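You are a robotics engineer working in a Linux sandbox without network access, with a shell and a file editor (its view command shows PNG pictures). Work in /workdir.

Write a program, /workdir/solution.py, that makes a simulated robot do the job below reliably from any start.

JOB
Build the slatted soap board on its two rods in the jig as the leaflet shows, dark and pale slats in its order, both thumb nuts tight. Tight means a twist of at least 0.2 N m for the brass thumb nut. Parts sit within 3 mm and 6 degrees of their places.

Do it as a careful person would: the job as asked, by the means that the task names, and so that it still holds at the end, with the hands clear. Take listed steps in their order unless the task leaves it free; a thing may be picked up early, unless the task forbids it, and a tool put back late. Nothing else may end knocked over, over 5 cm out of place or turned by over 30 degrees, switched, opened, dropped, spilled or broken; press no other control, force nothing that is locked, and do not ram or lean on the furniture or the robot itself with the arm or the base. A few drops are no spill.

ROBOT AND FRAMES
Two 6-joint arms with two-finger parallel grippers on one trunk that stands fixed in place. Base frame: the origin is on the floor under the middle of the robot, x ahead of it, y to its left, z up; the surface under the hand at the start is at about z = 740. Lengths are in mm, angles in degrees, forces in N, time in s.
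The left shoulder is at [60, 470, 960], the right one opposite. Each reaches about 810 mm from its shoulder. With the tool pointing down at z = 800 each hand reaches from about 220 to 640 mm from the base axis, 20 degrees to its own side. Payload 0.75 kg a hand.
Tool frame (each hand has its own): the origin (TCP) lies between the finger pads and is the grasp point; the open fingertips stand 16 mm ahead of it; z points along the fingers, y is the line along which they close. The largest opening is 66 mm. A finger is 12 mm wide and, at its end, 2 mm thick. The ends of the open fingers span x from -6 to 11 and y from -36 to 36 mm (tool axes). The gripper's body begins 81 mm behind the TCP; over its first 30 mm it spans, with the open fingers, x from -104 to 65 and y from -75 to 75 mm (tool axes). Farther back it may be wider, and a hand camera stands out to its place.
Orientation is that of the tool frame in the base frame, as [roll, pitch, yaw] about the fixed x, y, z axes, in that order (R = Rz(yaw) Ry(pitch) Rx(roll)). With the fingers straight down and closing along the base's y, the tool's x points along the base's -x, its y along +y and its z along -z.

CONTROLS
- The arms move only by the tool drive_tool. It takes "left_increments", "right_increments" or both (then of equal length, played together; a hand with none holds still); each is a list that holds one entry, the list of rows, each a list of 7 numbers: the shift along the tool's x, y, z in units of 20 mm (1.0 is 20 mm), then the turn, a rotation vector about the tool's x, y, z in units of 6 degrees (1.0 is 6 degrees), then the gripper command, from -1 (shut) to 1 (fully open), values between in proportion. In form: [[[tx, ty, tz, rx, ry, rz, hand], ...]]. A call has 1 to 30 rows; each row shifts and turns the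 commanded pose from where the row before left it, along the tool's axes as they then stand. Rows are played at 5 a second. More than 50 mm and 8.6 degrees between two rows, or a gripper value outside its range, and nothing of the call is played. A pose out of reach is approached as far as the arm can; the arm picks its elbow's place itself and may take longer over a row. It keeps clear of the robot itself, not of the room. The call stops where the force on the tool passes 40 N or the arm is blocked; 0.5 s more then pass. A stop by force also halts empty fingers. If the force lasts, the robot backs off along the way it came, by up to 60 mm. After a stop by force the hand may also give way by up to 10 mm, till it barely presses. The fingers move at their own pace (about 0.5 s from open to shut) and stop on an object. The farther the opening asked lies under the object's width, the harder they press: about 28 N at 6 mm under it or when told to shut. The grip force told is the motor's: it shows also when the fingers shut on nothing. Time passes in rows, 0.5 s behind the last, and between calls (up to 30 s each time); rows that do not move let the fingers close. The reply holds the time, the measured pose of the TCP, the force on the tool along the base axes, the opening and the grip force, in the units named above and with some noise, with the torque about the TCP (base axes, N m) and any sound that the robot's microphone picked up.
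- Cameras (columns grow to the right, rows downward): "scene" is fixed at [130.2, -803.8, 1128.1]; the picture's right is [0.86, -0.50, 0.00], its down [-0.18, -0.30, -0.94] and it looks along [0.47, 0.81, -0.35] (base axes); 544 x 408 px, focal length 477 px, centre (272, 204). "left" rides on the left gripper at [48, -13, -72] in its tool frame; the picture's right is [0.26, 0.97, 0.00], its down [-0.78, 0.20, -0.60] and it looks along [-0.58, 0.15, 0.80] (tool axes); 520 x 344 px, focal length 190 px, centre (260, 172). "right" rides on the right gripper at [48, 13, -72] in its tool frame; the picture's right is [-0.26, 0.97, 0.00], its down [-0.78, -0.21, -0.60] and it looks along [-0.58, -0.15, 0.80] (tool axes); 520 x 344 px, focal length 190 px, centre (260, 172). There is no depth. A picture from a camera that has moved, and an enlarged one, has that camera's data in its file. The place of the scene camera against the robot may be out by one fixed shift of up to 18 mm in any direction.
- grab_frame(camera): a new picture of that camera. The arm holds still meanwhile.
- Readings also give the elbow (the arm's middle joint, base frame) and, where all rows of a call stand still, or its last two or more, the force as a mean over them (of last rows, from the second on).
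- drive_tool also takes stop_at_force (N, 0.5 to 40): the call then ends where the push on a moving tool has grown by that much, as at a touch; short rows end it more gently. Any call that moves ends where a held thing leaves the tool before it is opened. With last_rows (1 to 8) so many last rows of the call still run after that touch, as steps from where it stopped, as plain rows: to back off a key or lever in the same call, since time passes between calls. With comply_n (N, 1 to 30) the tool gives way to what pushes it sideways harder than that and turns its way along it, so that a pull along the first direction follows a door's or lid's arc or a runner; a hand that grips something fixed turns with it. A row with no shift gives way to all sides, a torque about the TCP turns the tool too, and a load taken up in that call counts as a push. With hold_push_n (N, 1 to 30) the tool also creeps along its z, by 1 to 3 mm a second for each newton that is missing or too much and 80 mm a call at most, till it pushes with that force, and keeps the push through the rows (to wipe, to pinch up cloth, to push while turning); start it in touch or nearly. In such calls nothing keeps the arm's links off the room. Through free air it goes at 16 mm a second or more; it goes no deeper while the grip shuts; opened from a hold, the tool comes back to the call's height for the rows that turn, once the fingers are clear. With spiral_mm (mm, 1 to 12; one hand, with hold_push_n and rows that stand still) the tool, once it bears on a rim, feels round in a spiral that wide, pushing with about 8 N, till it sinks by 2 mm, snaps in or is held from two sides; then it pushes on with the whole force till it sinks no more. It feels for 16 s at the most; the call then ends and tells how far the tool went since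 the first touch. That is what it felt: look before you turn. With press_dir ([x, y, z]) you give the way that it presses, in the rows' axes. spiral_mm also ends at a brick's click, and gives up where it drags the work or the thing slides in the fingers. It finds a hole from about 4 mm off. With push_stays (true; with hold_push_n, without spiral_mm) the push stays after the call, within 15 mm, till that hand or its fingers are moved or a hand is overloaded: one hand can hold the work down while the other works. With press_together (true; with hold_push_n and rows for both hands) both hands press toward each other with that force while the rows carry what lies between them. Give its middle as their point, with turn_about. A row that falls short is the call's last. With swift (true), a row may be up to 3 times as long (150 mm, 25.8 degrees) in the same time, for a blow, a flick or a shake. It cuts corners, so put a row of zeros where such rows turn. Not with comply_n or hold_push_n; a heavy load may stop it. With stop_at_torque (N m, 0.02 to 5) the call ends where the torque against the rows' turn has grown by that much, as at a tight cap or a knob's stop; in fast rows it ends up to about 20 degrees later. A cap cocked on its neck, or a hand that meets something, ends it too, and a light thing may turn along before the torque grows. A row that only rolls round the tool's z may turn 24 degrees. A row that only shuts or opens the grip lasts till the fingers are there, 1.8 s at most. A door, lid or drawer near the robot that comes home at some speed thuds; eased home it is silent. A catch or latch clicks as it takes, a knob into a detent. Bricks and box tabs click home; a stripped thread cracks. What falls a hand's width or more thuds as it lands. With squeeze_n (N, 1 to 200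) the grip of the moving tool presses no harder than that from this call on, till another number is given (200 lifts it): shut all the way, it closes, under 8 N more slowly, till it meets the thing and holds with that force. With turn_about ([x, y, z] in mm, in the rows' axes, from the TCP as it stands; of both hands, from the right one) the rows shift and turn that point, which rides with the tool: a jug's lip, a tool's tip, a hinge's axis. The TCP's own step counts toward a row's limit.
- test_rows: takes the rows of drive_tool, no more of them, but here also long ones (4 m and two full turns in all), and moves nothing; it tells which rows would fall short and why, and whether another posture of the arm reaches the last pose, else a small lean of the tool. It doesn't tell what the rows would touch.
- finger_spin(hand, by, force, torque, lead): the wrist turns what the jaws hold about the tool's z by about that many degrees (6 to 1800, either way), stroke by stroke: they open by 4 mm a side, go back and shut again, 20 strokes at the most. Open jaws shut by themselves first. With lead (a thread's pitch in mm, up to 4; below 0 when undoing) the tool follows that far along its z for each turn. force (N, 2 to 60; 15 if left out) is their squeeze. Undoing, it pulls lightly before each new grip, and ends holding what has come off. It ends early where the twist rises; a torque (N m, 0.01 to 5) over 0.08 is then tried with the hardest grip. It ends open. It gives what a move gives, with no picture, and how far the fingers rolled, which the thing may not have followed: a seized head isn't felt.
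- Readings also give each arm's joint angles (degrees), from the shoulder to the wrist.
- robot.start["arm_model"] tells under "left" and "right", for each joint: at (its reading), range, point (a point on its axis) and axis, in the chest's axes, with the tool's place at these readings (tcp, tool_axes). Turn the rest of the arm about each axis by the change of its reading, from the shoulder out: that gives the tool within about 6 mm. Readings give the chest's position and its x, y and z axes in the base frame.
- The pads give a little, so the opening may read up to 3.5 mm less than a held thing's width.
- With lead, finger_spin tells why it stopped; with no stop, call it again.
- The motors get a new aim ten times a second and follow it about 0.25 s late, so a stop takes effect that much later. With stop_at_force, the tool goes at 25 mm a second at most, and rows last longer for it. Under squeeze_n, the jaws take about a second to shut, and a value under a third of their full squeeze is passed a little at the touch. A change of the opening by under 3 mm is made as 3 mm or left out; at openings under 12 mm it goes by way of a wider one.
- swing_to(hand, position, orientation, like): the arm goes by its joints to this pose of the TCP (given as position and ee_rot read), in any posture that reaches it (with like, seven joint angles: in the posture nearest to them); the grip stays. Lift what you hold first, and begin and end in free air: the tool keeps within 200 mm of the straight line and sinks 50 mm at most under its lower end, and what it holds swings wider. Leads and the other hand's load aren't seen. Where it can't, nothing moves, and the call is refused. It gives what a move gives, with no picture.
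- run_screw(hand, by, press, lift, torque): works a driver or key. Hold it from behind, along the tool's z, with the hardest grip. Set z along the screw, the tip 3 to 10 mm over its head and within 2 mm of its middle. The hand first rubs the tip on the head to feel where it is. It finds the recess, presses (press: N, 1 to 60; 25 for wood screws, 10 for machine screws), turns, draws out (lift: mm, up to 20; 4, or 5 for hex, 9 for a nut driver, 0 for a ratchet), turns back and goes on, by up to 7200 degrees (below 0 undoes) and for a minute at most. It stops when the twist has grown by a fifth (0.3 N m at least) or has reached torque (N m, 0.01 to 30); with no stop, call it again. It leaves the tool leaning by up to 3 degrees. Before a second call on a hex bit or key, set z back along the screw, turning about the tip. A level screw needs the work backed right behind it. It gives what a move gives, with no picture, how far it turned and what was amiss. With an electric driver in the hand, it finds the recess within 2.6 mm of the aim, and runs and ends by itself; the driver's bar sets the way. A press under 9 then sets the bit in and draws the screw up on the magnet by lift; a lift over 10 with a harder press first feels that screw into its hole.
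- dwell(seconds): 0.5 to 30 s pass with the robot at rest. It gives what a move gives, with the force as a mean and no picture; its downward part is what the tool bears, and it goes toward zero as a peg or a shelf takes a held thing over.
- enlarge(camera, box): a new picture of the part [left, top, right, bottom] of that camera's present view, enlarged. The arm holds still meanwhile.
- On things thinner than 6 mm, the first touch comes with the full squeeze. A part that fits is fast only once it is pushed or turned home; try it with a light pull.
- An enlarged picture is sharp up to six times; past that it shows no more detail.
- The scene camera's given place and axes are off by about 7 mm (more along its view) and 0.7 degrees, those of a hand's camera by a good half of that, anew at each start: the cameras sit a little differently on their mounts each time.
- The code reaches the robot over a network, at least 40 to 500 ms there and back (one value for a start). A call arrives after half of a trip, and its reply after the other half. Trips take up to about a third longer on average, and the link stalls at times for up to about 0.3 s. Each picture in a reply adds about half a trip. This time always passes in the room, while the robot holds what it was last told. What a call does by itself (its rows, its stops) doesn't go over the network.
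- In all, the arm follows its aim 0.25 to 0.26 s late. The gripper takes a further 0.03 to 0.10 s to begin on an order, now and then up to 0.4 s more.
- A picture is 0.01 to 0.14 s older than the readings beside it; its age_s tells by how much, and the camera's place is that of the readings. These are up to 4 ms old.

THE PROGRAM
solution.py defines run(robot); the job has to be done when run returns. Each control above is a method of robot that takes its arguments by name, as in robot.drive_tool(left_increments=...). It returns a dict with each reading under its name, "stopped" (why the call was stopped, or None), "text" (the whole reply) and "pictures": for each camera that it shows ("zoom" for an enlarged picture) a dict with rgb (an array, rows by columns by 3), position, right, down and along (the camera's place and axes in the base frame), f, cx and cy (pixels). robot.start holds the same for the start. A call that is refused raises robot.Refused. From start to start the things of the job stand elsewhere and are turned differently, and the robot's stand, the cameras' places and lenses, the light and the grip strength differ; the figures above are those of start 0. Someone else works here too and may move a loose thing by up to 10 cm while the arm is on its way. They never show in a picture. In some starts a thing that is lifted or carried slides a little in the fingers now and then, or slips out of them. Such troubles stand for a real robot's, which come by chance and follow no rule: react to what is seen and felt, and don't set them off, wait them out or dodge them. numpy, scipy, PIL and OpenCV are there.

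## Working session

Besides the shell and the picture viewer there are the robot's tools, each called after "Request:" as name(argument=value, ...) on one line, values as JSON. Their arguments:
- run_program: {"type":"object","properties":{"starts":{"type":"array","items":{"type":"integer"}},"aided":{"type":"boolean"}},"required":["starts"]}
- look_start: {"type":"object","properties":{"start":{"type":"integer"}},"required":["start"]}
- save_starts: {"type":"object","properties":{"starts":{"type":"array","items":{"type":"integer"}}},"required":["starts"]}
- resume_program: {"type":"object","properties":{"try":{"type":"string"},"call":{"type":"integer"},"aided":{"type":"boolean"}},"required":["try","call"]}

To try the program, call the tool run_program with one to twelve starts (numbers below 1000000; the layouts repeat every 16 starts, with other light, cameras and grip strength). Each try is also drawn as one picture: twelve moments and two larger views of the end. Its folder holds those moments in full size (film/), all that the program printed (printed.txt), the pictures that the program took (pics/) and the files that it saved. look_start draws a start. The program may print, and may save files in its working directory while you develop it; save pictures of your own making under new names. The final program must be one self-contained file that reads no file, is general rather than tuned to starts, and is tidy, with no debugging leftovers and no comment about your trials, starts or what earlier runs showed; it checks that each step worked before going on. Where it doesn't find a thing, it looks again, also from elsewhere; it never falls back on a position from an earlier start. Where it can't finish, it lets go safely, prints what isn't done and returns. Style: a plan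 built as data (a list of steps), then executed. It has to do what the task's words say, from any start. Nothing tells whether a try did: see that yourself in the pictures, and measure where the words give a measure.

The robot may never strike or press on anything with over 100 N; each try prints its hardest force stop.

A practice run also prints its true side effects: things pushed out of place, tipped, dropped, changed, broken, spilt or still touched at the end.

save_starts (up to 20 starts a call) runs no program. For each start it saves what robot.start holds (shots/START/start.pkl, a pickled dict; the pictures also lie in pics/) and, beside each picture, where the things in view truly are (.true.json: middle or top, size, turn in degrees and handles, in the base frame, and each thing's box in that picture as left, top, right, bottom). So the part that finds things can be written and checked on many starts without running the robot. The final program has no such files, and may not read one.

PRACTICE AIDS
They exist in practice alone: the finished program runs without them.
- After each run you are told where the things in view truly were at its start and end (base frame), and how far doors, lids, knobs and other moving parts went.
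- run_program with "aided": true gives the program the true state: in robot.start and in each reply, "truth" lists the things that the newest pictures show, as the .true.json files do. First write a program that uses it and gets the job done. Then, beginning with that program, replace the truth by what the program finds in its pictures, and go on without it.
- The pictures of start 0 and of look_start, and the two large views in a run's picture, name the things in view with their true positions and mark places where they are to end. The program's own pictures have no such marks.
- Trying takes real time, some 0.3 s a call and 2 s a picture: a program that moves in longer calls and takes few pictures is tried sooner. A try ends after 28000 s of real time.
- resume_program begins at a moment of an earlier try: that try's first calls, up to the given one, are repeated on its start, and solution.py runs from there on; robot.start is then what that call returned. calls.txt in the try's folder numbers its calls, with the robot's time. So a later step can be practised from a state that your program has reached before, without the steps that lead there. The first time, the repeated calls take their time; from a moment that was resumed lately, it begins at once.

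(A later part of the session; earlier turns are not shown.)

```bash
cd /workdir; cat src/10_base* src/40_parts*
```

```text
"""Builds the slatted soap board on the two rods of its jig.

Lengths are in mm and angles in degrees.  Poses are 4 x 4 matrices in the jig's frame: its origin
lies on the floor under the middle of the jig, x points away from the robot and y along the jig.
The arms are calibrated while they work, from the edges of the mat and the jig in every picture.
"""
from contextlib import suppress
from copy import copy
from dataclasses import dataclass
from itertools import chain, groupby, product, repeat

import cv2
import numpy as np
from scipy.spatial.transform import Rotation

# ---------------------------------------------------------------------------------------------
# Sizes of the workplace and the parts

TABLE_Z, MAT_Z, TABLE_FRONT = 740.0, 748.0, -230.0
MAT_LOW, MAT_HIGH = np.array([-190.0, -360.0]), np.array([130.0, 420.0])
RAIL = (28.0, 110.0)                    # half width and half length over both rails
STOP = (20.0, 130.3, 142.3)             # end stops: half width, inner and outer face
JIG_TOP = MAT_Z + 14.0
ROD_Y = {"right": -95.0, "left": 95.0}
ROD_RADIUS, ROD_TOP = 3.0, 915.0
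SLAT = np.array([130.0, 12.0, 9.0])     # half sizes
HOLE_AT, HOLE_RADIUS = 95.0, 3.85
ROUND = {"spacer": (10.0, 5.0), "nut": (13.0, 7.0)}      # radius and half height
NUT_FACE, NUT_COLLAR = 12.55, 4.0       # radius of a nut's flat top, height of its collar
PITCH = 1.0
HANDLE_HALF_WIDTH, HANDLE_THICK = 9.0, 3.0
HANDLE_LINE = np.array([[-107, 3], [-56, 3], [-40.5, 31], [40.5, 31], [56, 3], [107, 3]])
HALF_WIDTH = {"spacer": 10.0, "nut": 13.0, "slat": 12.0, "handle": 9.0}
UNDERSIDE = {"spacer": -5.0, "nut": -7.0, "slat": -9.0, "handle": 0.0}
HEIGHT = {"spacer": 10.0, "nut": 14.0, "slat": 18.0, "handle": 3.0}      # at the holes
LEAFLET_FRONT = 158.0                   # it leans back from no nearer than this
STAND_FRONT, STAND_TOP = 180.0, 835.0   # the robot's own stand, base frame
X, Y, Z = np.eye(3)
OTHER = {"left": "right", "right": "left"}


class Trouble(Exception):
    """A step went wrong and may be tried again."""


# ---------------------------------------------------------------------------------------------
# Geometry


def turn(vector):
    """Rotation matrix of a rotation vector."""
    return cv2.Rodrigues(np.radians(np.asarray(vector, float)))[0]


def turn_of(matrix):
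    """Rotation vector of a rotation matrix."""
    return Rotation.from_matrix(matrix).as_rotvec(degrees=True)


def spin(axis, angle):
    """Rotation matrices about the axis 0, 1 or 2, for one angle or an array of them."""
    angle = np.radians(angle)
    i, j = (axis + 1) % 3, (axis + 2) % 3
    out = np.zeros(np.shape(angle) + (3, 3))
    out[..., axis, axis] = 1
    out[..., i, i] = out[..., j, j] = np.cos(angle)
    out[..., j, i], out[..., i, j] = np.sin(angle), -np.sin(angle)
    return out


def pose(position=(0, 0, 0), rotation=np.eye(3)):
    position = np.asarray(position, float)
    out = np.zeros(np.broadcast_shapes(position.shape[:-1], rotation.shape[:-2]) + (4, 4))
    out[..., :3, :3], out[..., :3, 3], out[..., 3, 3] = rotation, position, 1
    return out


def inverse(frame):
    return np.linalg.inv(frame)


def carry(frame, points):
    """Points given in a frame (or in each of many frames), in the frame's parent."""
    points = np.asarray(points, float)
    if points.ndim == 1:
        return frame[..., :3, :3] @ points + frame[..., :3, 3]
    return points @ np.swapaxes(frame[..., :3, :3], -1, -2) + frame[..., None, :3, 3]


def shifted(frame, offset):
    out = frame.copy()
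    out[..., :3, 3] += offset
    return out


def nudged(frame, step):
    """The frame shifted by step[:3] and turned about its own origin by step[3:]."""
    return pose(frame[:3, 3] + step[:3], turn(step[3:]) @ frame[:3, :3])


def unit(vector):
    return vector / np.maximum(np.linalg.norm(vector, axis=-1, keepdims=True), 1e-9)


def angle_between(a, b):
    return np.degrees(np.arccos(np.clip(np.sum(unit(a) * unit(b), axis=-1), -1, 1)))


def combinations(*values):
    """All combinations of the values, one array for each list of them."""
    return np.array(list(product(*values)), float).T


def leaning(heading, tilt):
    """Tool axes: fingers down, tilted towards the heading; a positive tilt has the camera on top."""
    return spin(2, heading) @ spin(1, 180.0 - np.asarray(tilt, float)) @ spin(2, 180.0)


# ---------------------------------------------------------------------------------------------
# Kinematics, in the base frame

UPPER_ARM, ELBOW_OFFSET, FOREARM, WRIST = 305.85, 11.227, 300.0, 200.0
SHOULDER = {"left": np.array([60.0, 470.0, 960.3]), "right": np.array([60.0, -470.0, 960.3])}
JOINT_SIGN = {"left": np.array([-1, 1, 1, -1, 1, -1]), "right": np.ones(6)}
JOINT_LOW = np.array([-120.0, -60.0, 20.0, -168.0, -98.0, -168.0])
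JOINT_HIGH = np.array([120.0, 66.0, 165.0, 168.0, 98.0, 168.0])


def linkage(hand, q):
    """A point on each joint's axis, the axes and the tool's pose, for one posture or many."""
    q = np.asarray(q, float)
    base = spin(2, q[..., 0])
    upper = base @ spin(1, q[..., 1] + ELBOW_OFFSET)
    fore = base @ spin(1, q[..., 1] + q[..., 2])
    rolled = fore @ spin(2, q[..., 3])
    tool = rolled @ spin(1, q[..., 4]) @ spin(2, q[..., 5])
    elbow = SHOULDER[hand] + UPPER_ARM * upper[..., 2]
    wrist = elbow + FOREARM * fore[..., 2]
    shoulder = np.broadcast_to(SHOULDER[hand], elbow.shape)
    points = np.stack([shoulder, shoulder, elbow, wrist, wrist, wrist], -2)
    axes = np.stack([base[..., 2], base[..., 1], base[..., 1], fore[..., 2], rolled[..., 1],
                     tool[..., 2]], -2)
    return points, axes, pose(wrist + WRIST * tool[..., 2], tool)


def forward(hand, q):
    return linkage(hand, q)[2]


def backward(hand, tool, near, alike=False):
    """Joint angles for tool poses; NaN where a pose is out of reach.

    The wrist is bent the way that is nearer to the given posture or, with alike, as in it.
    """
    wrist = tool[..., :3, 3] - WRIST * tool[..., :3, 2] - SHOULDER[hand]
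    cosine = (np.sum(wrist ** 2, -1) - UPPER_ARM ** 2 - FOREARM ** 2) / (2 * UPPER_ARM * FOREARM)
    bend = np.arccos(np.where(np.abs(cosine) < 1, cosine, np.nan))
    lift = (np.arctan2(np.hypot(wrist[..., 0], wrist[..., 1]), wrist[..., 2])
            - np.arctan2(FOREARM * np.sin(bend), UPPER_ARM + FOREARM * np.cos(bend)))
    heading = np.degrees(np.arctan2(wrist[..., 1], wrist[..., 0]))
    lift, bend = np.degrees(lift) - ELBOW_OFFSET, np.degrees(bend) + ELBOW_OFFSET
    rest = np.swapaxes(spin(2, heading) @ spin(1, lift + bend), -1, -2) @ tool[..., :3, :3]
    one, other = (np.stack([
        heading, lift, bend, np.degrees(np.arctan2(way * rest[..., 1, 2], way * rest[..., 0, 2])),
        way * np.degrees(np.arccos(np.clip(rest[..., 2, 2], -1, 1))),
        np.degrees(np.arctan2(way * rest[..., 2, 1], -way * rest[..., 2, 0]))], -1) for way in (1, -1))
    far = [np.abs(q - near)[..., 3:].max(-1) + 12 * np.maximum(np.abs(q[..., [3, 5]]).max(-1) - 155, 0)
           for q in (one, other)]
    return np.where(near[..., 4:5] > 0 if alike else (far[0] <= far[1])[..., None], one, other)


def joint_rooms(q):
    """Degrees left to each joint's limit, and to a wrist that is too straight to steer."""
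    room = np.minimum(q - JOINT_LOW, JOINT_HIGH - q)
    room[..., 4] = np.minimum(room[..., 4], np.abs(q[..., 4]) - 12)
    return np.nan_to_num(room, nan=-99.0)


def outreach(q):
    """How far the wrist lies out from the shoulder's upright axis, near which rows cannot steer the arm."""
    upper, fore = np.radians(q[..., 1] + ELBOW_OFFSET), np.radians(q[..., 1] + q[..., 2])
    return UPPER_ARM * np.sin(upper) + FOREARM * np.sin(fore)


def jacobian(hand, q, point):
    """Shift of a point on the hand and turn of the hand for one degree of each joint."""
    points, axes, _ = linkage(hand, q)
    return np.vstack([np.radians(np.cross(axes, point - points)).T, axes.T])


def gravity_torque(hand, q):
    """Rough torque of the arm's own weight on each joint, N m."""
    points, axes, tool = linkage(hand, q)
    shoulder, elbow, wrist = (points[..., i, :] for i in (1, 2, 3))
    links = ((0.80, 0.32 * shoulder + 0.68 * elbow, 2), (0.75, 0.4 * elbow + 0.6 * wrist, 3),
             (0.75, carry(tool, [-10, 0, -100]), 6))
    torque = 0.0
    for mass, centre, joints in links:
        moment = np.cross(centre[..., None, :] - points, -9.81e-3 * mass * Z)
        torque = torque + np.sum(moment * axes, -1) * (np.arange(6) < joints)
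    return torque


def read_tool(hand, reply):
    rotation = Rotation.from_euler("xyz", reply[hand + "_ee_rot"], degrees=True).as_matrix()
    return pose(reply[hand + "_position"], rotation)


def refine_joints(hand, q, tool, angle_noise, joint_noise):
    """Joint angles that agree with the rounded reading q and with a read pose of the tool."""
    for _ in range(2):
        model = forward(hand, q)
        weight = np.r_[[1 / 0.07] * 3, [1 / angle_noise] * 3]
        error = np.r_[tool[:3, 3] - model[:3, 3], turn_of(tool[:3, :3] @ model[:3, :3].T)]
        matrix = np.vstack([jacobian(hand, q, model[:3, 3]) * weight[:, None],
                            np.eye(6) / joint_noise])
        q = q + np.linalg.lstsq(matrix, np.r_[error * weight, np.zeros(6)], rcond=None)[0]
    return q


def read_joints(hand, reply):
    q = np.array(reply[hand + "_joint angles"], float)[[0, 1, 3, 4, 5, 6]] * JOINT_SIGN[hand]
    return refine_joints(hand, q, read_tool(hand, reply), 0.04, 0.1)


# ---------------------------------------------------------------------------------------------
# The parts and how they are found


def cylinder_edges(radius, low, high, eye, inner, outer, count=36, step=2.0):
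    """Outline of a cylinder about the z axis, as seen from the eye."""
    rows, distance = [], np.hypot(eye[0], eye[1])
    for height, cap_shows in ((high, eye[2] > high), (low, eye[2] < low)):
        ring = edge_ring(height * Z, radius, inner, outer, count)
        rows.append(ring[(ring[:, 6:9] @ eye > radius) != cap_shows])
    if distance > 1.5 * radius:
        for side in (-1, 1):
            out = spin(2, side * np.degrees(np.arccos(radius / distance))) @ unit(eye * [1, 1, 0])
            rows.append(edge_line(radius * out + low * Z, radius * out + high * Z, out, inner,
                                  outer, step))
    return np.vstack(rows)


def hole_edges(centre, radius, around, within=ANY, count=16):
    ring = edge_ring(centre, radius, around, within, count)
    ring[:, 6:9] *= -1
    return ring


def spacer_edges(eye, close):
    """Outline of a spacer and, in a close view, the rim of its face and both ends of its bore."""
    radius, half = ROUND["spacer"]
    if not close:
        return cylinder_edges(radius, -half, half, eye, DULL, ANY)
    face = half * np.sign(eye[2]) * Z
    rim, bore = edge_ring(face, radius, GREY, ANY, 36), hole_edges(-0.86 * face, 3.75, ANY, BRIGHTER)
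    rays = (eye - bore[:, :3]) / (eye[2] - bore[:, 2:3])
    through = np.linalg.norm((bore[:, :3] + 1.72 * face[2] * rays)[:, :2], axis=1) < 3.2
    rows = [cylinder_edges(radius, -half, half, eye, GREY, ANY), rim[rim[:, 6:9] @ eye > radius]]
    if abs(unit(eye)[2]) > 0.4:
        rows += [hole_edges(face, 4.55, GREY, DARKER, 24), bore[through]]
    return np.vstack(rows)


def handle_edges(eye):
    """Outline of the handle, its holes and, seen from above its middle, the ends of its bar."""
    rows, (foot, low), (bar, high) = [], HANDLE_LINE[-1], HANDLE_LINE[3]
    for side in (-1, 1):
        y, sink = side * HANDLE_HALF_WIDTH, HANDLE_THICK * (side * eye[1] > HANDLE_HALF_WIDTH)
        rows += [edge_line([a[0], y, a[1] - sink], [b[0], y, b[1] - sink], side * Y, GREY, ANY, 3.0)
                 for a, b in zip(HANDLE_LINE, HANDLE_LINE[1:])]
        ends = [(foot, low - HANDLE_THICK * (side * eye[0] > foot))] + [(bar, high)] * int(abs(eye[0]) < 35)
        rows += [edge_line([side * x, -7, z], [side * x, 7, z], side * X, GREY, ANY, 1.2) for x, z in ends]
        rows.append(hole_edges([side * HOLE_AT, 0, HANDLE_THICK], HOLE_RADIUS + 0.3, GREY))
    return np.vstack(rows)


def box_corners(half):
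    return np.array([[x, y, z] for x in (-1, 1) for y in (-1, 1) for z in (-1, 1)]) * half


@dataclass(eq=False)
class Part:
    """A part.  Its z runs through its holes, its x along a slat or the handle."""
    kind: str                       # "spacer", "nut", "slat" or "handle"
    frame: np.ndarray
    shade: str = ""                 # of a slat: "dark" or "pale"
    awkward: bool = False           # whether it was last found to lie badly for the hands
    inspected: bool = False         # whether it has been seen from close by
    out_of_way: bool = False        # whether it is settled that it may lie here while the stack grows
    edgewise: bool = False          # whether a slat was found on its narrow side

    @property
    def centre(self):
        return self.frame[:3, 3]

    @property
    def width(self):
        return 2 * (SLAT[2] if self.edgewise else HALF_WIDTH[self.kind])

    def own_holes(self):
        """The lower ends of the holes, in the part's own frame."""
        places = [0.0] if self.kind in ROUND else [-HOLE_AT, HOLE_AT]
        return np.array([[x, 0.0, UNDERSIDE[self.kind]] for x in places])

    def holes(self):
        return carry(self.frame, self.own_holes())

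    def own_edges(self, eye, focal=0.0):
        """Edges seen from the eye, in the part's own frame."""
        close = focal > 2 * np.linalg.norm(eye)
        if self.kind == "spacer":
            return spacer_edges(eye, close)
        if self.kind == "nut":
            radius, half = ROUND["nut"]
            if close and abs(unit(eye)[2]) > 0.4:
                return edge_ring(half * np.sign(eye[2]) * Z, NUT_FACE, NOT_TEAL, ANY, 60)
            return cylinder_edges(radius - 0.4, NUT_COLLAR - half, half, eye, WOOD, NOT_WOOD)
        if self.kind == "slat":
            rows = [box_outline(-SLAT, SLAT, eye, WARM, ANY, (2, 3), 3, 4, False),
                    box_outline(-SLAT, SLAT, eye, WARM, ANY, (0, 1), 2, 1.5, False)]
            if abs(eye[2]) > 30:
                rows += [hole_edges([side * HOLE_AT, 0, np.sign(eye[2]) * SLAT[2]], HOLE_RADIUS, WARM, DARKER,
                                    32 if close else 12) for side in (-1, 1)]
            return np.vstack(rows)
        return handle_edges(eye)

    def own_boxes(self):
        """Boxes that fill the part, each a frame and half sizes, in the part's own frame."""
        if self.kind == "slat":
            return [(pose(), SLAT)]
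        if self.kind in ROUND:
            return [(pose(), np.array(ROUND[self.kind])[[0, 0, 1]])]
        boxes = []
        for a, b in zip(HANDLE_LINE, HANDLE_LINE[1:]):
            (x, z), (run, rise) = (a + b) / 2, b - a
            boxes.append((pose([x, 0, z], spin(1, -np.degrees(np.arctan2(rise, run))))
                          @ pose(-HANDLE_THICK / 2 * Z),
                          np.array([np.hypot(run, rise) / 2, HANDLE_HALF_WIDTH, HANDLE_THICK / 2])))
        return boxes

    def boxes(self):
        return [(self.frame @ frame, half) for frame, half in self.own_boxes()]

    def outline(self, picture, margin=0):
        if self.kind in ROUND:
            radius, half = ROUND[self.kind]
            rims = [edge_ring(z * Z, radius, ANY, ANY, 16)[:, :3] for z in (-half, half)]
            return picture.outline(carry(self.frame, np.vstack(rims)), margin)
        return boxes_outline(picture, self.boxes(), margin)


def boxes_outline(picture, boxes, margin=0):
    mask = np.zeros_like(picture.hidden)
    for frame, half in boxes:
        mask |= picture.outline(carry(frame, box_corners(half)), margin)
    return mask


def fit_part(part, pictures, cover, tries=3):
    """The part's best pose near its given one, and the share of its edges that then fit.

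    cover is the covariance of its shift along, and its turn about, its own axes.
    """
    def observe(step):
        frame = part.frame @ nudged(pose(), step)
        return [Sight(picture, picture.visible(edges_in(frame, part.own_edges(carry(
            inverse(frame), picture.camera[:3, 3]), picture.f))), frame[:3, 3],
            np.kron(np.eye(2), part.frame[:3, :3]), worth=60) for picture in pictures]

    step, _, counts = best_fit(np.zeros(6), cover, observe, tries=tries)
    fitting, total = counts.sum(0)
    return part.frame @ nudged(pose(), step), fitting / max(total, 20)


def find_tip(picture, near):
    """Where a picture shows the bright flat end of a rod, about a point; None if it does not."""
    span = np.arange(-40, 41) * 0.15
    centres, score = near + np.dstack(np.meshgrid(span, span, [0.0], indexing="ij")), 0.0
    for out in edge_ring(0 * Z, 1.0, ANY, ANY, 16)[:, :3]:
        inner, outer = (picture.sample(picture.project(centres + radius * out)).mean(-1)
                        for radius in (1.5, 2.3))
        score = score + np.tanh((inner - outer) / 30) / 16
    score *= picture.shows(picture.project(centres))
    best = centres[np.unravel_index(score.argmax(), score.shape)]
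    weight = np.maximum(score - 0.8 * score.max(), 0) * (np.linalg.norm(centres - best, axis=-1) < 1)
    return np.tensordot(weight / weight.sum(), centres, 2) if score.max() > 0.45 else None


def mat_border(point):
    """How far a point lies outside the mat (below 0 inside), and the way out from there."""
    middle, corner = (MAT_LOW + MAT_HIGH) / 2, 12.0
    beyond = np.abs(point[:2] - middle) - (MAT_HIGH - MAT_LOW) / 2 + corner
    out = np.maximum(beyond, 0) if beyond.max() > 0 else 1.0 * (beyond == beyond.max())
    return (np.linalg.norm(np.maximum(beyond, 0)) + min(beyond.max(), 0) - corner,
            np.r_[unit(out * np.sign(point[:2] - middle)), 0])


def resting_poses(part, doubt):
    """Ways in which a part can rest about where it is: pairs of a pose and its spread."""
    if part.centre[2] > ROD_TOP - 30:
        return [(part.frame, [doubt, doubt, 1.5, 2.0, 1.0, doubt / 2])]
    outside, out = mat_border(part.centre)
    if part.kind in ROUND:
        radius, half = ROUND[part.kind]
        ways = [(MAT_Z, 0, 1.0)] if outside < 5 else []
        if outside > -4:
            ways += [(TABLE_Z, 0, 1.0), (TABLE_Z, 33, 9.0), (TABLE_Z, 90, 6.0)]
        poses = []
        for level, lean, play in ways:
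            height = level + radius * np.sin(np.radians(lean)) + half * np.cos(np.radians(lean))
            axes = spin(2, np.degrees(np.arctan2(out[1], out[0]))) @ spin(1, lean)
            poses.append((pose([*part.centre[:2], height], axes), [doubt] * 3 + [play, play, 0.1]))
        return poses
    along = unit(part.frame[:3, 0] * [1, 1, 0])
    axes = np.column_stack([along, np.cross(Z, along), Z])
    lift = SLAT[2] if part.kind == "slat" else 0.0
    poses = [(pose([*part.centre[:2], MAT_Z + lift], axes), [doubt, doubt, 0.7, 0.5, 0.2, doubt / 2])]
    if part.kind == "slat" and outside > -6:
        poses = (poses if outside < 6 else []) + [
            (pose([*part.centre[:2], TABLE_Z + lift], axes), [doubt, doubt, 0.7, 0.5, 0.2, doubt / 2]),
            (pose([*part.centre[:2], MAT_Z + lift - 3], axes), [doubt, doubt, 2.5, 12, 1.5, doubt / 2])]
    return poses


def tumbled_poses(part, doubt):
    """Ways to rest after a fall: a spacer on its side, a slat on its side or across something."""
    if part.kind == "spacer" and mat_border(part.centre)[0] < 0:
        return [(pose([*part.centre[:2], MAT_Z + ROUND["spacer"][0]], spin(2, heading) @ spin(1, 90)),
                 [doubt] * 3 + [12.0, 1.0, 0.1]) for heading in range(0, 180, 30)]
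    if part.kind == "slat":
        flat = resting_poses(part, doubt)[0][0]
        edgewise = flat @ pose((SLAT[1] - SLAT[2]) * Z, spin(0, 90))
        return [(edgewise, [doubt, 0.7, doubt, 0.5, doubt / 2, 0.2])] + [
            (flat @ pose(SLAT[2] * Z, spin(1, pitch)), [doubt + 2, doubt + 2, 6.0, 8.0, 2.5, doubt / 2])
            for pitch in (-5, 0, 5)]
    return []


def settle_part(part, pictures, doubt):
    """Fits a lying part to the pictures in each way that it can rest; returns the share that fits."""
    fits = []
    for poses, odds in ((resting_poses(part, doubt), 0.0), (tumbled_poses(part, doubt), 0.12)):
        if max((share for share, _ in fits), default=0.0) > 0.8:
            break
        for k, (frame, spread) in enumerate(poses):
            cover = np.diag(np.square(spread))
            if part.kind in ROUND:
                cover[:3, :3] = frame[:3, :3].T @ np.diag([doubt, doubt, 0.7]) ** 2 @ frame[:3, :3]
            frame, share = fit_part(Part(part.kind, frame), pictures, cover)
            fits.append((share - (odds or 0.02 * k), frame))
    share, part.frame = max(fits, key=lambda fit: fit[0])
    part.edgewise = part.kind == "slat" and abs(part.frame[2, 1]) > 0.7
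    return share


class Floor:
    """Maps of the mat and its surroundings, as the pictures show them on a level plane."""

    CELL, BORDER, LEVEL = 2.0, 130.0, MAT_Z + 10.0

    def __init__(self, pictures, known):
        axes = [np.arange(low - self.BORDER, high + self.BORDER, self.CELL)
                for low, high in zip(MAT_LOW, MAT_HIGH)]
        self.grid = np.stack(np.meshgrid(*axes, indexing="ij"), -1)
        points = np.dstack([self.grid, np.full(self.grid.shape[:2], self.LEVEL)])
        self.views = []
        for picture in pictures:
            pixels, steep = picture.project(points), unit(picture.camera[:3, 3] - points)[..., 2]
            seen = picture.shows(pixels) & (picture.local(points)[..., 2] > 30) & (steep > 0.5)
            self.views.append((picture, pixels, colour_classes(picture.sample(pixels)),
                               (seen * steep ** 4).astype(np.float32)))
        self.explain(known)

    def explain(self, boxes):
        """Leaves what shows these boxes out of all later maps."""
        for picture, pixels, _, weight in self.views:
            weight *= picture.sample(pixels, boxes_outline(picture, boxes, 1)) == 0

    def share(self, colour, margin):
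        """How far each place up to a margin outside the mat shows a class of colours."""
        total = sum(classes[..., colour] * weight for _, _, classes, weight in self.views)
        inside = np.all((self.grid > MAT_LOW - margin) & (self.grid < MAT_HIGH + margin), -1)
        inside &= self.grid[..., 0] > TABLE_FRONT + 14
        return total * inside / (sum(view[3] for view in self.views) + np.float32(0.01))

    def best_strip(self, share, length, width):
        """Score and pose of the strip that best covers a colour and has none of it beside it."""
        small = cv2.resize(share, None, fx=0.5, fy=0.5, interpolation=cv2.INTER_AREA)
        size, best = int(np.hypot(*small.shape)), (0.0, None)
        cells, middle = np.array([length, width]) / (2 * self.CELL), np.array(small.shape) / 2 - 0.5
        for heading in np.arange(0, 180, 2.5):
            axes = spin(2, heading)
            place = np.column_stack([axes[:2, :2], middle - axes[:2, :2] @ [size / 2, size / 2]])
            turned = cv2.warpAffine(small, place[::-1], (size, size),
                                    flags=cv2.INTER_LINEAR | cv2.WARP_INVERSE_MAP)
            inner, wider = (cv2.blur(turned, tuple(int(n) | 1 for n in cells + more))
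                            for more in ((0, -1), (6, 7)))
            _, score, _, peak = cv2.minMaxLoc(1.5 * inner - wider)
            if score > best[0]:
                index = 2 * (place @ [*peak, 1]) + 0.5
                best = (score, pose([*(self.grid[0, 0] + self.CELL * index), MAT_Z], axes))
        return best

    def discs(self, share, radius):
        """Places where a disc covers a colour and has none of it around it, best first."""
        away = self.CELL * np.hypot(*np.mgrid[-11:12, -11:12])
        inner, ring = away < radius - 1.5, (away > radius + 5) & (away < radius + 10)
        score = cv2.filter2D(share, -1, (inner / inner.sum() - ring / ring.sum()).astype(np.float32))
        peaks = (score > 0.4) & (score >= cv2.dilate(score, np.ones((9, 9))))
        return self.grid[peaks][np.argsort(-score[peaks])]


def best_views(part, pictures, count=2):
    """The pictures that show most of a part, and from nearest."""
    def merit(picture):
        edges = edges_in(part.frame, part.own_edges(300 * Z))
        return ((len(picture.visible(edges)) / len(edges)) ** 2 * picture.f
                / np.linalg.norm(part.centre - picture.camera[:3, 3]) ** 2)

    return sorted(pictures, key=merit, reverse=True)[:count]


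def slat_shade(part, pictures):
    """Dark or pale, by the colour of the slat's top."""
    points = carry(part.frame, [[x, 0, 0] for x in range(-85, 86, 5)]) + SLAT[2] * Z
    colours = np.vstack([picture.sample(picture.project(points)[None])[0][
        picture.shows(picture.project(points))] for picture in pictures])
    return "dark" if np.median(chroma(colours)[0]) > 0.22 else "pale"


def candidates(floor, kind):
    """Rough poses at which the maps suggest a part of a kind, the likeliest first."""
    if kind in ROUND:
        radius, half = ROUND[kind]
        for place in floor.discs(floor.share(WOOD if kind == "nut" else DULL, 38), radius):
            yield pose([*place, MAT_Z + half])
        return
    for _ in range(8 if kind == "slat" else 3):
        score, frame = (floor.best_strip(floor.share(NOT_TEAL, -6), 214, 18) if kind == "handle" else
                        floor.best_strip(np.maximum(floor.share(WARM, -6), floor.share(WOOD, 100)), 260, 24))
        if score < 0.4:
            return
        yield frame


def find_parts(pictures, fixed):
    """All loose parts that the pictures show; fixed holds the boxes of the jig and its stack."""
    parts = []
    for kind in ("slat", "handle", "nut", "spacer"):
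        floor = Floor(pictures, fixed + [box for part in parts for box in part.boxes()])
        for frame in candidates(floor, kind):
            part = Part(kind, frame)
            views = best_views(part, pictures)
            if (settle_part(part, views, 2.5 if kind in ROUND else 5.0) > (0.48 if kind in ROUND else 0.55)
                    and all(np.linalg.norm(part.centre - other.centre) > 14 for other in parts)):
                part.shade = slat_shade(part, views) if kind == "slat" else ""
                parts.append(part)
            floor.explain(part.boxes())
    return parts
```

```bash
cd /workdir; cat src/50_arm* src/60_cell*
```

```text
# ---------------------------------------------------------------------------------------------
# Moving an arm

OPEN = 66.0
PINCH = np.array([3.7, 0.0, 16.0])      # between the middles of the fingertips, tool frame
BENT = 10.0                             # rows cannot steer a wrist that is straighter than this


class Arm:
    """One arm.  Its joints stick within a band about their command, which every move allows for."""

    SAG = np.array([0.0, 0.135, 0.18, 0.6, 0.0, 0.0])       # degrees for each N m
    FRICTION = np.array([0.15, 0.3, 0.28, 0.17, 0.1, 0.12]) # half of the band
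    LOADED = np.array([0.0, 0.07, 0.0, 0.0, 0.0, 0.0])      # and its growth for each N m
    SCATTER = np.array([0.05, 0.1, 0.12, 0.25, 0.2, 0.25])  # of where a joint comes to rest

    def __init__(self, cell, hand):
        self.cell, self.hand, self.calibration = cell, hand, cell.calibration
        self.q, self.opening, self.asked_opening = np.zeros(6), OPEN, OPEN
        self.command, self.aimed = None, None   # the commanded joints, where known, and tool pose
        self.load, self.grip = None, None       # the held part and its pose in the tool's frame
        self.band = np.column_stack([np.zeros(6), self.FRICTION])
        self.band_cover = np.tile(np.diag([0.2, 0.15]) ** 2, (6, 1, 1))

    def read(self, reply):
        self.q, self.opening = read_joints(self.hand, reply), reply[self.hand + "_opening"]
        self.carry_load()

    def carry_load(self):
        if self.load:
            self.load.frame = self.tool() @ self.grip

    def tool(self, q=None):
        return self.calibration.tool(self.hand, self.q if q is None else q)

    def joints(self, tool, like=None):
        """Postures for tool poses, with the wrist bent like in a given one, else the handier way."""
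        return self.calibration.joints(self.hand, tool, self.q if like is None else like, like is not None)

    def aim(self, q, way=0.0):
        """The command that brings the joints to q when they move in the given senses."""
        torque = gravity_torque(self.hand, q)
        return (q - self.SAG * torque - self.band[:, 0]
                + (self.band[:, 1] + self.LOADED * np.abs(torque)) * way)

    def learn_band(self, goal, way):
        """Corrects the band of each joint that has just moved by how far it missed its goal."""
        self.band_cover += np.diag([0.04, 0.025]) ** 2
        for j in np.flatnonzero(way):
            slope, cover = np.array([1.0, -way[j]]), self.band_cover[j]
            gain = cover @ slope / (slope @ cover @ slope + self.SCATTER[j] ** 2)
            self.band[j] += gain * np.clip(self.q[j] - goal[j], -1.0, 1.0)
            self.band_cover[j] = cover - np.outer(gain, slope @ cover)

    def swing(self, q):
        """Takes the joints straight to a near posture, if need be through a straight wrist."""
        command, self.command = self.aim(q), None
        tool = forward(self.hand, command)
        angles = Rotation.from_matrix(tool[:3, :3]).as_euler("xyz", degrees=True)
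        reply = self.cell.call("swing_to", hand=self.hand, position=tool[:3, 3].tolist(),
                               orientation=angles.tolist(),
                               like=np.insert(command * JOINT_SIGN[self.hand], 2, 0.0).tolist())
        if reply["stopped"] or np.abs(self.q - q).max() > 15:
            raise Trouble(f"the {self.hand} arm did not take its posture")
        self.command, self.aimed = command, tool

    def row_to(self, tool):
        """The row of drive_tool that leads the command to a tool pose, as finely as the robot takes it."""
        step = inverse(self.aimed) @ tool
        shift, turning = step[:3, 3].round(1), turn_of(step[:3, :3]).round(2)
        shift *= np.abs(shift).max() > 0.15
        self.aimed = self.aimed @ pose(shift, turn(turning))
        return [*map(float, np.r_[shift / 20, turning / 6, np.clip(self.asked_opening / 33 - 1, -1, 1)])]

    def rows(self, commands, openings):
        """The rows that play joint commands, one for each where it is short enough."""
        rows = []
        for command, self.asked_opening in zip(commands, openings):
            for parts in range(1, 200):
                tools = forward(self.hand, np.linspace(self.command, command, parts + 1))
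                steps = inverse(tools[:-1]) @ tools[1:]
                if (np.linalg.norm(steps[:, :3, 3], axis=1).max() < 48
                        and np.linalg.norm(turn_of(steps[:, :3, :3]), axis=1).max() < 8.4):
                    break
            rows, self.command = rows + [self.row_to(tool) for tool in tools[1:]], command
        return rows

    def play(self, commands, openings, **options):
        return drive({self: self.rows(commands, openings)}, **options)

    def lengths(self, path):
        """The way along a path to each of its postures, with turns counted as mm too."""
        tools = forward(self.hand, path)
        turns = np.linalg.norm(turn_of(np.swapaxes(tools[:-1, :3, :3], 1, 2) @ tools[1:, :3, :3]), axis=1)
        steps = np.max([np.linalg.norm(np.diff(tools[:, :3, 3], axis=0), axis=1), 5.5 * turns,
                        3.0 * np.abs(np.diff(path, axis=0)).max(1)], axis=0)
        return np.r_[0, np.cumsum(steps + 1e-6)]

    def paced(self, path, count):
        """So many postures on the way through a path, one a row, slower at both ends."""
        path = np.vstack([self.q, path])
        along = self.lengths(path)
        speed = np.minimum(np.minimum(np.arange(count), np.arange(count)[::-1]) + 1.0, 2.0)
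        stations = np.cumsum(speed) / speed.sum() * along[-1]
        return np.column_stack([np.interp(stations, along, joint) for joint in path.T])

    def row_count(self, path, pace):
        """How many rows a path takes at up to pace mm a row."""
        length = self.lengths(np.vstack([self.q, path]))[-1]
        return int(np.ceil(length / pace + (0.9 if length > pace / 2 else 0)))

    def steer(self, postures):
        """Commands that lead through postures, and the senses in which the joints last move."""
        if self.command is None:
            self.swing(self.q)
        turning, way, commands = self.q, np.zeros(6), []
        for q in postures:
            way = np.where(np.abs(q - turning) > 0.04, np.sign(q - turning), way)
            turning = np.where((np.abs(q - turning) > 0.04) | (way * (q - turning) > 0), q, turning)
            commands.append(self.aim(q, way))
        return commands, way

    def line(self, goal, start=None):
        """Postures on the straight way to a tool pose, from a posture or from the present one."""
        near = self.q if start is None else start
        start = self.tool(near)
        step = np.r_[goal[:3, 3] - start[:3, 3], turn_of(goal[:3, :3] @ start[:3, :3].T)]
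        count = int(np.linalg.norm(step[:3]) / 6 + np.linalg.norm(step[3:]) / 3) + 1
        tools = np.array([nudged(start, step * (k + 1) / count) for k in range(count)])
        path = self.joints(tools, near)
        if joint_rooms(path).min() < -7 or np.abs(np.diff([near, *path], axis=0)).max() > 25:
            raise Trouble(f"the {self.hand} arm does not reach that far")
        return path

    def slide(self, offset):
        """Postures that shift the tool along an offset, as far as the arm can."""
        path = self.joints(pose(np.linspace(0, 1, 9)[1:, None] * offset) @ self.tool(), self.q)
        return np.vstack([self.q, path[np.cumprod(joint_rooms(path).min(1) > -7) > 0]])

    def climbs(self, q):
        """Ways to leave a posture: as it is and, where the arm can, straight up a bit or over the rods."""
        tool = self.tool(q)
        paths = [self.joints(pose(np.linspace(0, rise, 10)[:, None] * Z) @ tool, q)
                 for rise in (60, ROD_TOP + 45 - tool[2, 3]) if rise >= 60]
        return [q[None]] + [path for path in paths if np.isfinite(effort(path))]

    def go(self, path, pace=20.0, **options):
        follow({self: path}, pace, **options)

    def put(self, frame, pace=20.0, **options):
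        """Takes the load straight to a pose."""
        self.go(self.line(frame @ inverse(self.grip)), pace, **options)

    def settle(self, goal, point, tolerance, tries=3, **options):
        """Goes to a tool pose, and again until a point in the tool's frame is near enough."""
        for _ in range(tries):
            self.go(self.line(goal), **options)
            miss = carry(self.tool(), point) - carry(goal, point)
            if np.hypot(miss[0], miss[1]) < tolerance and abs(miss[2]) < 1.5 * tolerance + 0.5:
                break

    def set_jaws(self, opening):
        """Opens or shuts the fingers with the arm at rest."""
        self.play(self.steer([self.q])[0], [opening])


def drive(plans, **options):
    """Plays the rows of one arm or of both; returns why the robot stopped, if it did."""
    count, cell = max(map(len, plans.values())), next(iter(plans)).cell
    plans = {arm: rows + [[0.0] * 6 + rows[-1][6:]] * (count - len(rows)) for arm, rows in plans.items()}
    for first in range(0, count, 30):
        reply = cell.call("drive_tool", **options, **{
            arm.hand + "_increments": [rows[first:first + 30]] for arm, rows in plans.items()})
        astray = "out of reach" in reply["text"] or first + 30 >= count and any(
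            np.abs(arm.q - arm.command).max() > 15 for arm in plans)
        if reply["stopped"] or astray:
            for arm in plans:
                arm.command = None
            return reply["stopped"] or "it did not follow its rows"
    return None


def follow(paths, pace, opening=None, free=True):
    """Moves one arm or both, in step, through their postures and lets them come to rest.

    A new opening is taken halfway; free tells that nothing is in the way.
    """
    count, plans, ways = max(arm.row_count(path, pace) for arm, path in paths.items()), {}, {}
    for arm, path in paths.items():
        commands, ways[arm] = arm.steer(arm.paced(path, count))
        later = arm.asked_opening if opening is None else opening
        plans[arm] = arm.rows(commands + [commands[-1], commands[-1], arm.aim(path[-1])],
                              chain([arm.asked_opening] * (count // 2), repeat(later)))
    stopped = drive(plans)
    if stopped:
        raise Trouble(f"an arm was stopped: {stopped}")
    if free:
        for arm, path in paths.items():
            arm.learn_band(path[-1], ways[arm])


# ---------------------------------------------------------------------------------------------
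# Keeping clear


def beads(a, b, radius, step):
    """Spheres in a row, each as a centre and a radius."""
    count = int(np.linalg.norm(np.subtract(b, a)) / step) + 2
    return np.column_stack([np.linspace(a, b, count), np.full(count, radius)])


def hand_spheres(hand, opening):
    """Spheres that stand for the gripper, in the tool's frame, with a little air about its body."""
    camera = [57.0, 15.0 if hand == "right" else -15.0, -85.0]
    rows = [beads([x, -63, -89], [x, 63, -89], 17, 14) for x in (-9, 9)]
    rows += [beads([-22, 0, -98], [22, 0, -98], 15, 14), beads([-8, 0, -120], [-8, 0, -200], 34, 20),
             beads([25, 0, -92], camera, 7, 8), [[*camera, 14.0]]]
    rows += [beads([-70, y, -128], [-99, y, -112], 19, 14) for y in (-8, 8)]
    for side in (-1, 1):
        for k in range(len(FINGER) - 1):
            upper, lower = finger_corners(opening, side, [k, k + 1]).reshape(2, 4, 3)
            rows += [beads(a, b, 1.5 * k, 5 + 4 * k) for a, b in zip(upper, lower)]
            rows += [beads(upper[2:].mean(0), lower[2:].mean(0), 1.5 * k, 5 + 4 * k)]
    return np.vstack(rows)


def part_spheres(part):
    """Spheres that stand for a held part, in its own frame."""
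    if part.kind == "slat":
        return np.vstack([beads([-122, y, 0], [122, y, 0], 9, 9) for y in (-3.5, 3.5)])
    if part.kind == "handle":
        return np.vstack([beads([a[0], y, a[1] - 1], [b[0], y, b[1] - 1], 2, 6) for y in (-7, 7)
                          for a, b in zip(HANDLE_LINE, HANDLE_LINE[1:])])
    radius, half = ROUND[part.kind]
    return np.column_stack([edge_ring(0 * Z, radius - half, ANY, ANY, 8)[:, :3], np.full(8, half)])


def upright_box(low, high):
    return pose((np.array(low, float) + high) / 2), (np.array(high, float) - low) / 2


def distances(points, radii, boxes, far=30.0):
    """For each set of spheres, the least distance to any of the boxes, if it is not far."""
    least = np.full(len(points), far)
    if not len(points):
        return least
    low, high = (points - radii[:, None]).min(0) - far, (points + radii[:, None]).max(0) + far
    for frame, half in boxes:
        extent = np.abs(frame[:3, :3]) @ half
        near = np.all((frame[:3, 3] + extent > low) & (frame[:3, 3] - extent < high), 1)
        if near.any():
            x, y, z = np.moveaxis(np.abs((points[:, near] - frame[:3, 3]) @ frame[:3, :3]) - half, -1, 0)
            gap = (np.sqrt(sum(np.maximum(beyond, 0) ** 2 for beyond in (x, y, z)))
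                   + np.minimum(np.maximum(np.maximum(x, y), z), 0))
            least = np.minimum(least, (gap - radii[near]).min(1))
    return least


def effort(q):
    """How awkward rows of postures are: near a joint's limit, a straight wrist or a stretched elbow.

    It is infinite for a row that the arm cannot follow.
    """
    rooms, steps = joint_rooms(q), np.abs(np.diff(q, axis=-2, prepend=q[..., :1, :])).max(-1)
    tight = np.maximum(1 - rooms / [15, 10, 22, 25, 18, 20], 0) ** 2 @ [1, 1, 3, 1, 2, 1]
    return np.where((rooms.min((-1, -2)) > 0) & (steps.max(-1) < 60),
                    tight.max(-1) + steps.sum(-1) / 200, np.inf)


def arch(start, goal, lift):
    """Postures from one to another, with the shoulder raised by some degrees on the way."""
    share = np.linspace(0, 1, int(np.abs(goal - start).max() / 2.5) + 8)[:, None]
    if not lift:
        return start + (goal - start) * share
    path = start + (goal - start) * np.clip((share - 0.14) / 0.72, 0, 1)
    top = max(min(start[1], goal[1]) - lift + 8, JOINT_LOW[1])
    raised = np.clip(path[:, 1] - lift, JOINT_LOW[1], top)
    path[:, 1] += np.clip(np.minimum(share, 1 - share)[:, 0] / 0.28, 0, 1) * (raised - path[:, 1])
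    return path


def kept_bent(path):
    """The path with the wrist bent, save for one straight posture wherever it changes sides."""
    path = path.copy()
    path[:, 4] = np.copysign(np.maximum(np.abs(path[:, 4]), BENT), path[:, 4])
    flips = np.flatnonzero(np.diff(np.sign(path[:, 4])))
    return np.insert(path, flips + 1, path[flips] * [1, 1, 1, 1, 0, 1], 0)


def detours(start, goal, count=120):
    """Paths from one posture to another by way of two chance ones near them."""
    chance = np.random.default_rng(2)
    for _ in range(count):
        aside = chance.normal([0, -8, 0, 0, 0, 0], [7, 5, 8, 10, 10, 10], (2, 6))
        first, second = np.clip([start, goal] + aside, JOINT_LOW, JOINT_HIGH)
        yield np.vstack([arch(start, first, 0), arch(first, second, chance.choice([0, 12, 25])),
                         arch(second, goal, 0)])


# ---------------------------------------------------------------------------------------------
# The workplace

SURVEY = {"right": [(-40, -260), (-205, -250), (-190, -30), (5, -20)],
          "left": [(-30, 300), (-200, 310), (-90, 440)]}
SURVEY_HEIGHT, SURVEY_ASIDE = 942.0, [(0, 0), (-20, 30), (-5, -35)]
PARKING = {"right": (-60.0, -400.0, 980.0), "left": (-60.0, 380.0, 980.0)}


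class Cell:
    """The robot and all that is known of its workplace."""

    def __init__(self, robot):
        self.robot, self.calibration = robot, Calibration(robot.start)
        self.arms = {hand: Arm(self, hand) for hand in SHOULDER}
        self.loose, self.stack, self.surveys = [], [], 0
        self.threaded = None        # a part that was let go on the rods and is yet to be checked
        self.unsure = False         # whether things may lie otherwise than listed
        self.setbacks = []          # places at which a part could not be taken
        for hand in ("right", "left"):
            self.arms[hand].read(robot.start)
            self.interpret(hand, robot.start["pictures"][hand])

    def call(self, name, **arguments):
        try:
            reply = getattr(self.robot, name)(**arguments)
        except self.robot.Refused as refusal:
            for arm in self.arms.values():
                arm.command = None
            raise Trouble(f"{name} was refused: {refusal}") from refusal
        if "left_position" in reply:
            self.reply = reply
            for arm in self.arms.values():
                arm.read(reply)
        return reply

    # --- What is where

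    def failures(self, part):
        return sum(np.linalg.norm(place - part.centre) < 15 for place in self.setbacks)

    def rod_boxes(self):
        return [upright_box([-ROD_RADIUS, y - ROD_RADIUS, MAT_Z], [ROD_RADIUS, y + ROD_RADIUS, ROD_TOP])
                for y in ROD_Y.values()]

    def jig_boxes(self):
        return [upright_box([-RAIL[0], -RAIL[1], MAT_Z], [*RAIL, JIG_TOP]),
                upright_box([-STOP[0], -STOP[2], MAT_Z], [STOP[0], STOP[2], JIG_TOP]),
                upright_box([-SLAT[1], -SLAT[0], MAT_Z], [SLAT[1], SLAT[0], MAT_Z + 2 * SLAT[2]])]

    def stack_boxes(self, skip=()):
        return [box for part in self.stack if part not in skip for box in part.boxes()]

    def room_boxes(self):
        """The table, the mat, the leaflet and the robot's own stand."""
        stand, half = upright_box([-300, -700, 0], [STAND_FRONT, 700, STAND_TOP])
        return [upright_box([TABLE_FRONT, -900, 680], [700, 900, TABLE_Z]),
                upright_box([*MAT_LOW, 700], [*MAT_HIGH, MAT_Z]),
                (pose([LEAFLET_FRONT, 0, TABLE_Z], spin(1, 12)) @ pose([60, 10, 160]),
                 np.array([60.0, 250.0, 160.0])),
                (inverse(self.calibration.jig()) @ stand, half)]

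    def arm_boxes(self, arm):
        """Boxes about an arm's hand, forearm and load."""
        tool, opening = arm.tool(), arm.opening / 2 + 22
        points = carry(inverse(self.calibration.jig()), linkage(arm.hand, arm.q)[0])
        along = unit(points[3] - points[2])
        across = unit(np.cross(along, Z))
        boxes = [(pose(points[2:4].mean(0), np.column_stack([along, across, np.cross(along, across)])),
                  np.array([FOREARM / 2 + 30, 38, 38]))]
        for low, high in (([-28, -opening, -78], [29, opening, 16]), ([-25, -77, -104], [70, 77, -72]),
                          ([-116, -30, -200], [35, 30, -95])):
            frame, half = upright_box(low, high)
            boxes.append((tool @ frame, half))
        return boxes + (arm.load.boxes() if arm.load else [])

    def obstacles(self, arm, skip=(), alone=False):
        """All that an arm can hit; alone leaves out the other arm, which can make way."""
        loose = [(frame, half + [1.5, 1.5, 0]) for part in self.loose if part not in skip
                 for frame, half in part.boxes()]
        other = [(frame, half + 12) for frame, half in self.arm_boxes(self.arms[OTHER[arm.hand]])]
        return (self.room_boxes() + self.jig_boxes() + self.rod_boxes() + self.stack_boxes(skip)
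                + loose + ([] if alone else other))

    def clearance(self, arm, q, opening, boxes, load=False):
        """Least distance of the arm in each posture, with or without its load, from the boxes."""
        tools, spheres = arm.tool(q), hand_spheres(arm.hand, opening)
        if load and arm.load:
            held = part_spheres(arm.load)
            spheres = np.vstack([spheres, np.column_stack([carry(arm.grip, held[:, :3]), held[:, 3]])])
        joints = carry(inverse(self.calibration.jig()), linkage(arm.hand, q)[0])
        forearm = np.linspace(joints[:, 2], joints[:, 3], 8, axis=1)
        return distances(np.hstack([carry(tools, spheres[:, :3]), forearm]),
                         np.r_[spheres[:, 3], np.full(8, 38.0)], boxes)

    # --- Looking

    def landmarks(self, eye):
        slats = [MAT_Z] + [part.centre[2] - SLAT[2] for part in self.stack if part.kind == "slat"]
        low = np.array([-SLAT[1], -SLAT[0], MAT_Z])
        base = box_outline(low, -low * [1, 1, 0] + (MAT_Z + 2 * SLAT[2]) * Z, eye, WOOD, NOT_WOOD,
                           (0, 1), 3, 4, False)
        return [(mat_edges(eye), np.inf), (jig_edges(eye), 16.0)] + [(base, 20.0)] * (len(slats) == 1)

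    def cover_up(self, picture):
        """Mask of what may stand before the landmarks."""
        arm = self.arms[picture.hand]
        boxes = self.arm_boxes(self.arms[OTHER[arm.hand]]) + self.rod_boxes()
        mask = boxes_outline(picture, boxes, 2)
        for part in self.loose + self.stack + [arm.load] * bool(arm.load):
            mask |= part.outline(picture, 3)
        return mask

    def interpret(self, hand, data):
        arm, picture = self.arms[hand], Picture(data, hand, self.calibration.gains[hand])
        self.calibration.absorb(picture, arm.q, arm.opening, self.landmarks, self.cover_up)
        arm.q = picture.q
        arm.carry_load()
        picture.hidden |= boxes_outline(picture, self.arm_boxes(self.arms[OTHER[hand]])[:4])
        picture.blockers = self.jig_boxes() + self.rod_boxes() + [
            box for part in self.stack if part.kind == "slat" for box in part.boxes()]
        return picture

    def view(self, hand):
        """A stand-in for the picture that a hand's camera would take now."""
        picture = Picture(self.robot.start["pictures"][hand])
        picture.camera = self.arms[hand].tool() @ self.calibration.mount(hand)
        return picture

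    def look(self, hand, at=None, zoom=3.0):
        """A picture from a hand's camera, enlarged about a point if one is given."""
        if at is None:
            return self.interpret(hand, self.call("grab_frame", camera=hand)["pictures"][hand])
        whole = self.view(hand)
        size = np.round(whole.size / zoom)
        corner = np.clip(np.round(whole.project(at) - size / 2), 0, whole.size - size)
        box = [int(value) for value in (*corner, *(corner + size))]
        return self.interpret(hand, self.call("enlarge", camera=hand, box=box)["pictures"]["zoom"])

    def gaze(self, hand, points, whole=True, tip=None):
        """Pictures of a hand's camera: the whole view and enlarged ones of those points that it shows.

        If the last of them shows the tip of the given rod, that sharpens the calibration.
        """
        pictures, view = [self.look(hand)] if whole else [], self.view(hand)
        for point in points:
            if view.local(point)[2] > 30 and view.shows(view.project(point), 12):
                zoom = np.clip(np.linalg.norm(view.local(point)) / 38, 3.0, 6.0)
                pictures.append(self.look(hand, point, zoom))
        if tip is not None and len(pictures) > whole:
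            seen = find_tip(pictures[-1], tip)
            if seen is not None and np.linalg.norm(seen - tip) < 2.5:
                self.calibration.pin(pictures[-1], seen, tip)
                self.arms[hand].carry_load()
        for picture in pictures:
            picture.camera = pictures[-1].camera
        return pictures

    # --- Getting about

    def choose(self, arm, tools, cost, opening, boxes, air, load=False):
        """The cheapest row of tool poses that the arm can follow with enough air.

        Returns its index and its first posture, or None.
        """
        q = np.concatenate([arm.joints(tools, way * np.ones(6)) for way in (1, -1)])
        cost = np.tile(cost, 2) + effort(q) + np.nan_to_num(np.abs(q[:, 0] - arm.q).max(-1)) / 150
        order = np.argsort(cost)[:min(np.isfinite(cost).sum(), 800)]
        for first in range(0, len(order), 20):
            batch = order[first:first + 20]
            gaps = self.clearance(arm, q[batch].reshape(-1, 6), opening, boxes, load)
            clear = batch[np.all(gaps.reshape(len(batch), -1) > air, axis=1)]
            if len(clear):
                return clear[0] % len(tools), q[clear[0], 0]
        return None

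    def travel(self, arm, goal, opening=None, lead=(), pace=44.0):
        """Takes the arm to a posture, after the lead, over all that stands in the way."""
        if not np.isfinite(goal).all():
            raise Trouble(f"the {arm.hand} arm does not reach that far")
        start, boxes = lead[-1] if len(lead) else arm.q, self.obstacles(arm)
        narrower = opening is not None and opening < arm.opening - 10
        if narrower and self.clearance(arm, goal[None], arm.opening, boxes)[0] < 8:
            arm.set_jaws(opening)
        wide = max(arm.opening, opening or 0)
        paths = [np.vstack([up, arch(up[-1], down[-1], lift), down[::-1]])
                 for up in arm.climbs(start) for down in arm.climbs(goal)
                 for lift in (0, 5, 10, 16, 24, 34, 45)]
        paths.sort(key=lambda path: arm.lengths(path)[-1])
        ends, best = self.clearance(arm, np.array([start, goal]), wide, boxes, True), (-np.inf, None)
        for path in map(kept_bent, chain(paths, detours(start, goal))):
            along = arm.lengths(path)
            needed = np.minimum(np.minimum(ends[0] - 1 + along / 4, ends[1] - 1 + (along[-1] - along) / 4), 14)
            gaps = self.clearance(arm, path, wide, boxes, True)
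            overlap = max(min(*ends, 1) - 1 - gaps.min(), 0)
            spare = min(np.min(gaps - needed) - 4 * overlap, 2 * (outreach(path).min() - 90))
            best = max(best, (spare, path), key=lambda option: option[0])
            if spare >= 0:
                break
        if best[0] < -13:
            raise Trouble(f"no free way for the {arm.hand} arm")
        for side, leg in groupby(np.vstack([*lead, best[1]]), lambda q: np.sign(q[4])):
            leg = np.array(list(leg))
            if side and side * arm.q[4] < BENT / 3:
                arm.swing(leg[0])
            if side:
                arm.go(leg, pace, opening=opening)

    def hover(self, arm, point, heading, opening=None):
        """Puts the fingertips at about a point, with the camera looking down."""
        options = np.array([(heading + aside, tilt, rise) for aside in range(-75, 76, 15)
                            for tilt in (20, 28, 36, 44) for rise in (0, 30)])
        tools = pose(point + options[:, 2:] * Z, leaning(options[:, 0], options[:, 1])) @ pose(-PINCH)
        cost = ((options[:, 0] - heading) / 40) ** 2 + ((options[:, 1] - 36) / 14) ** 2 + options[:, 2] / 30
        best = self.choose(arm, tools[:, None], cost, OPEN, self.obstacles(arm), 12.0, True)
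        if best is None:
            raise Trouble(f"the {arm.hand} arm cannot hover there")
        self.travel(arm, best[1], opening)

    def park(self, hand):
        if self.arms[hand].tool()[1, 3] / PARKING[hand][1] < 0.8:
            self.hover(self.arms[hand], np.array(PARKING[hand]), 0)

    def make_way(self, arm, tools):
        """Parks the other arm if it is near any of the tool poses that this one is to take."""
        other = self.arms[OTHER[arm.hand]]
        side = np.sign(PARKING[other.hand][1])
        if side * other.tool()[1, 3] < max(side * tool[1, 3] for tool in tools) + 220:
            self.park(other.hand)

    def survey(self):
        """Looks over the mat, each time from slightly other places, and lists the loose parts anew."""
        aside, pictures = SURVEY_ASIDE[self.surveys % len(SURVEY_ASIDE)], []
        self.surveys += 1
        for hand in ("left", "right"):
            self.park(OTHER[hand])
            for place in SURVEY[hand]:
                self.hover(self.arms[hand], np.r_[np.add(place, aside), SURVEY_HEIGHT], 0, OPEN)
                pictures.append(self.look(hand))
        self.loose = find_parts(pictures, self.jig_boxes() + self.rod_boxes() + self.stack_boxes())
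        self.unsure = False
```

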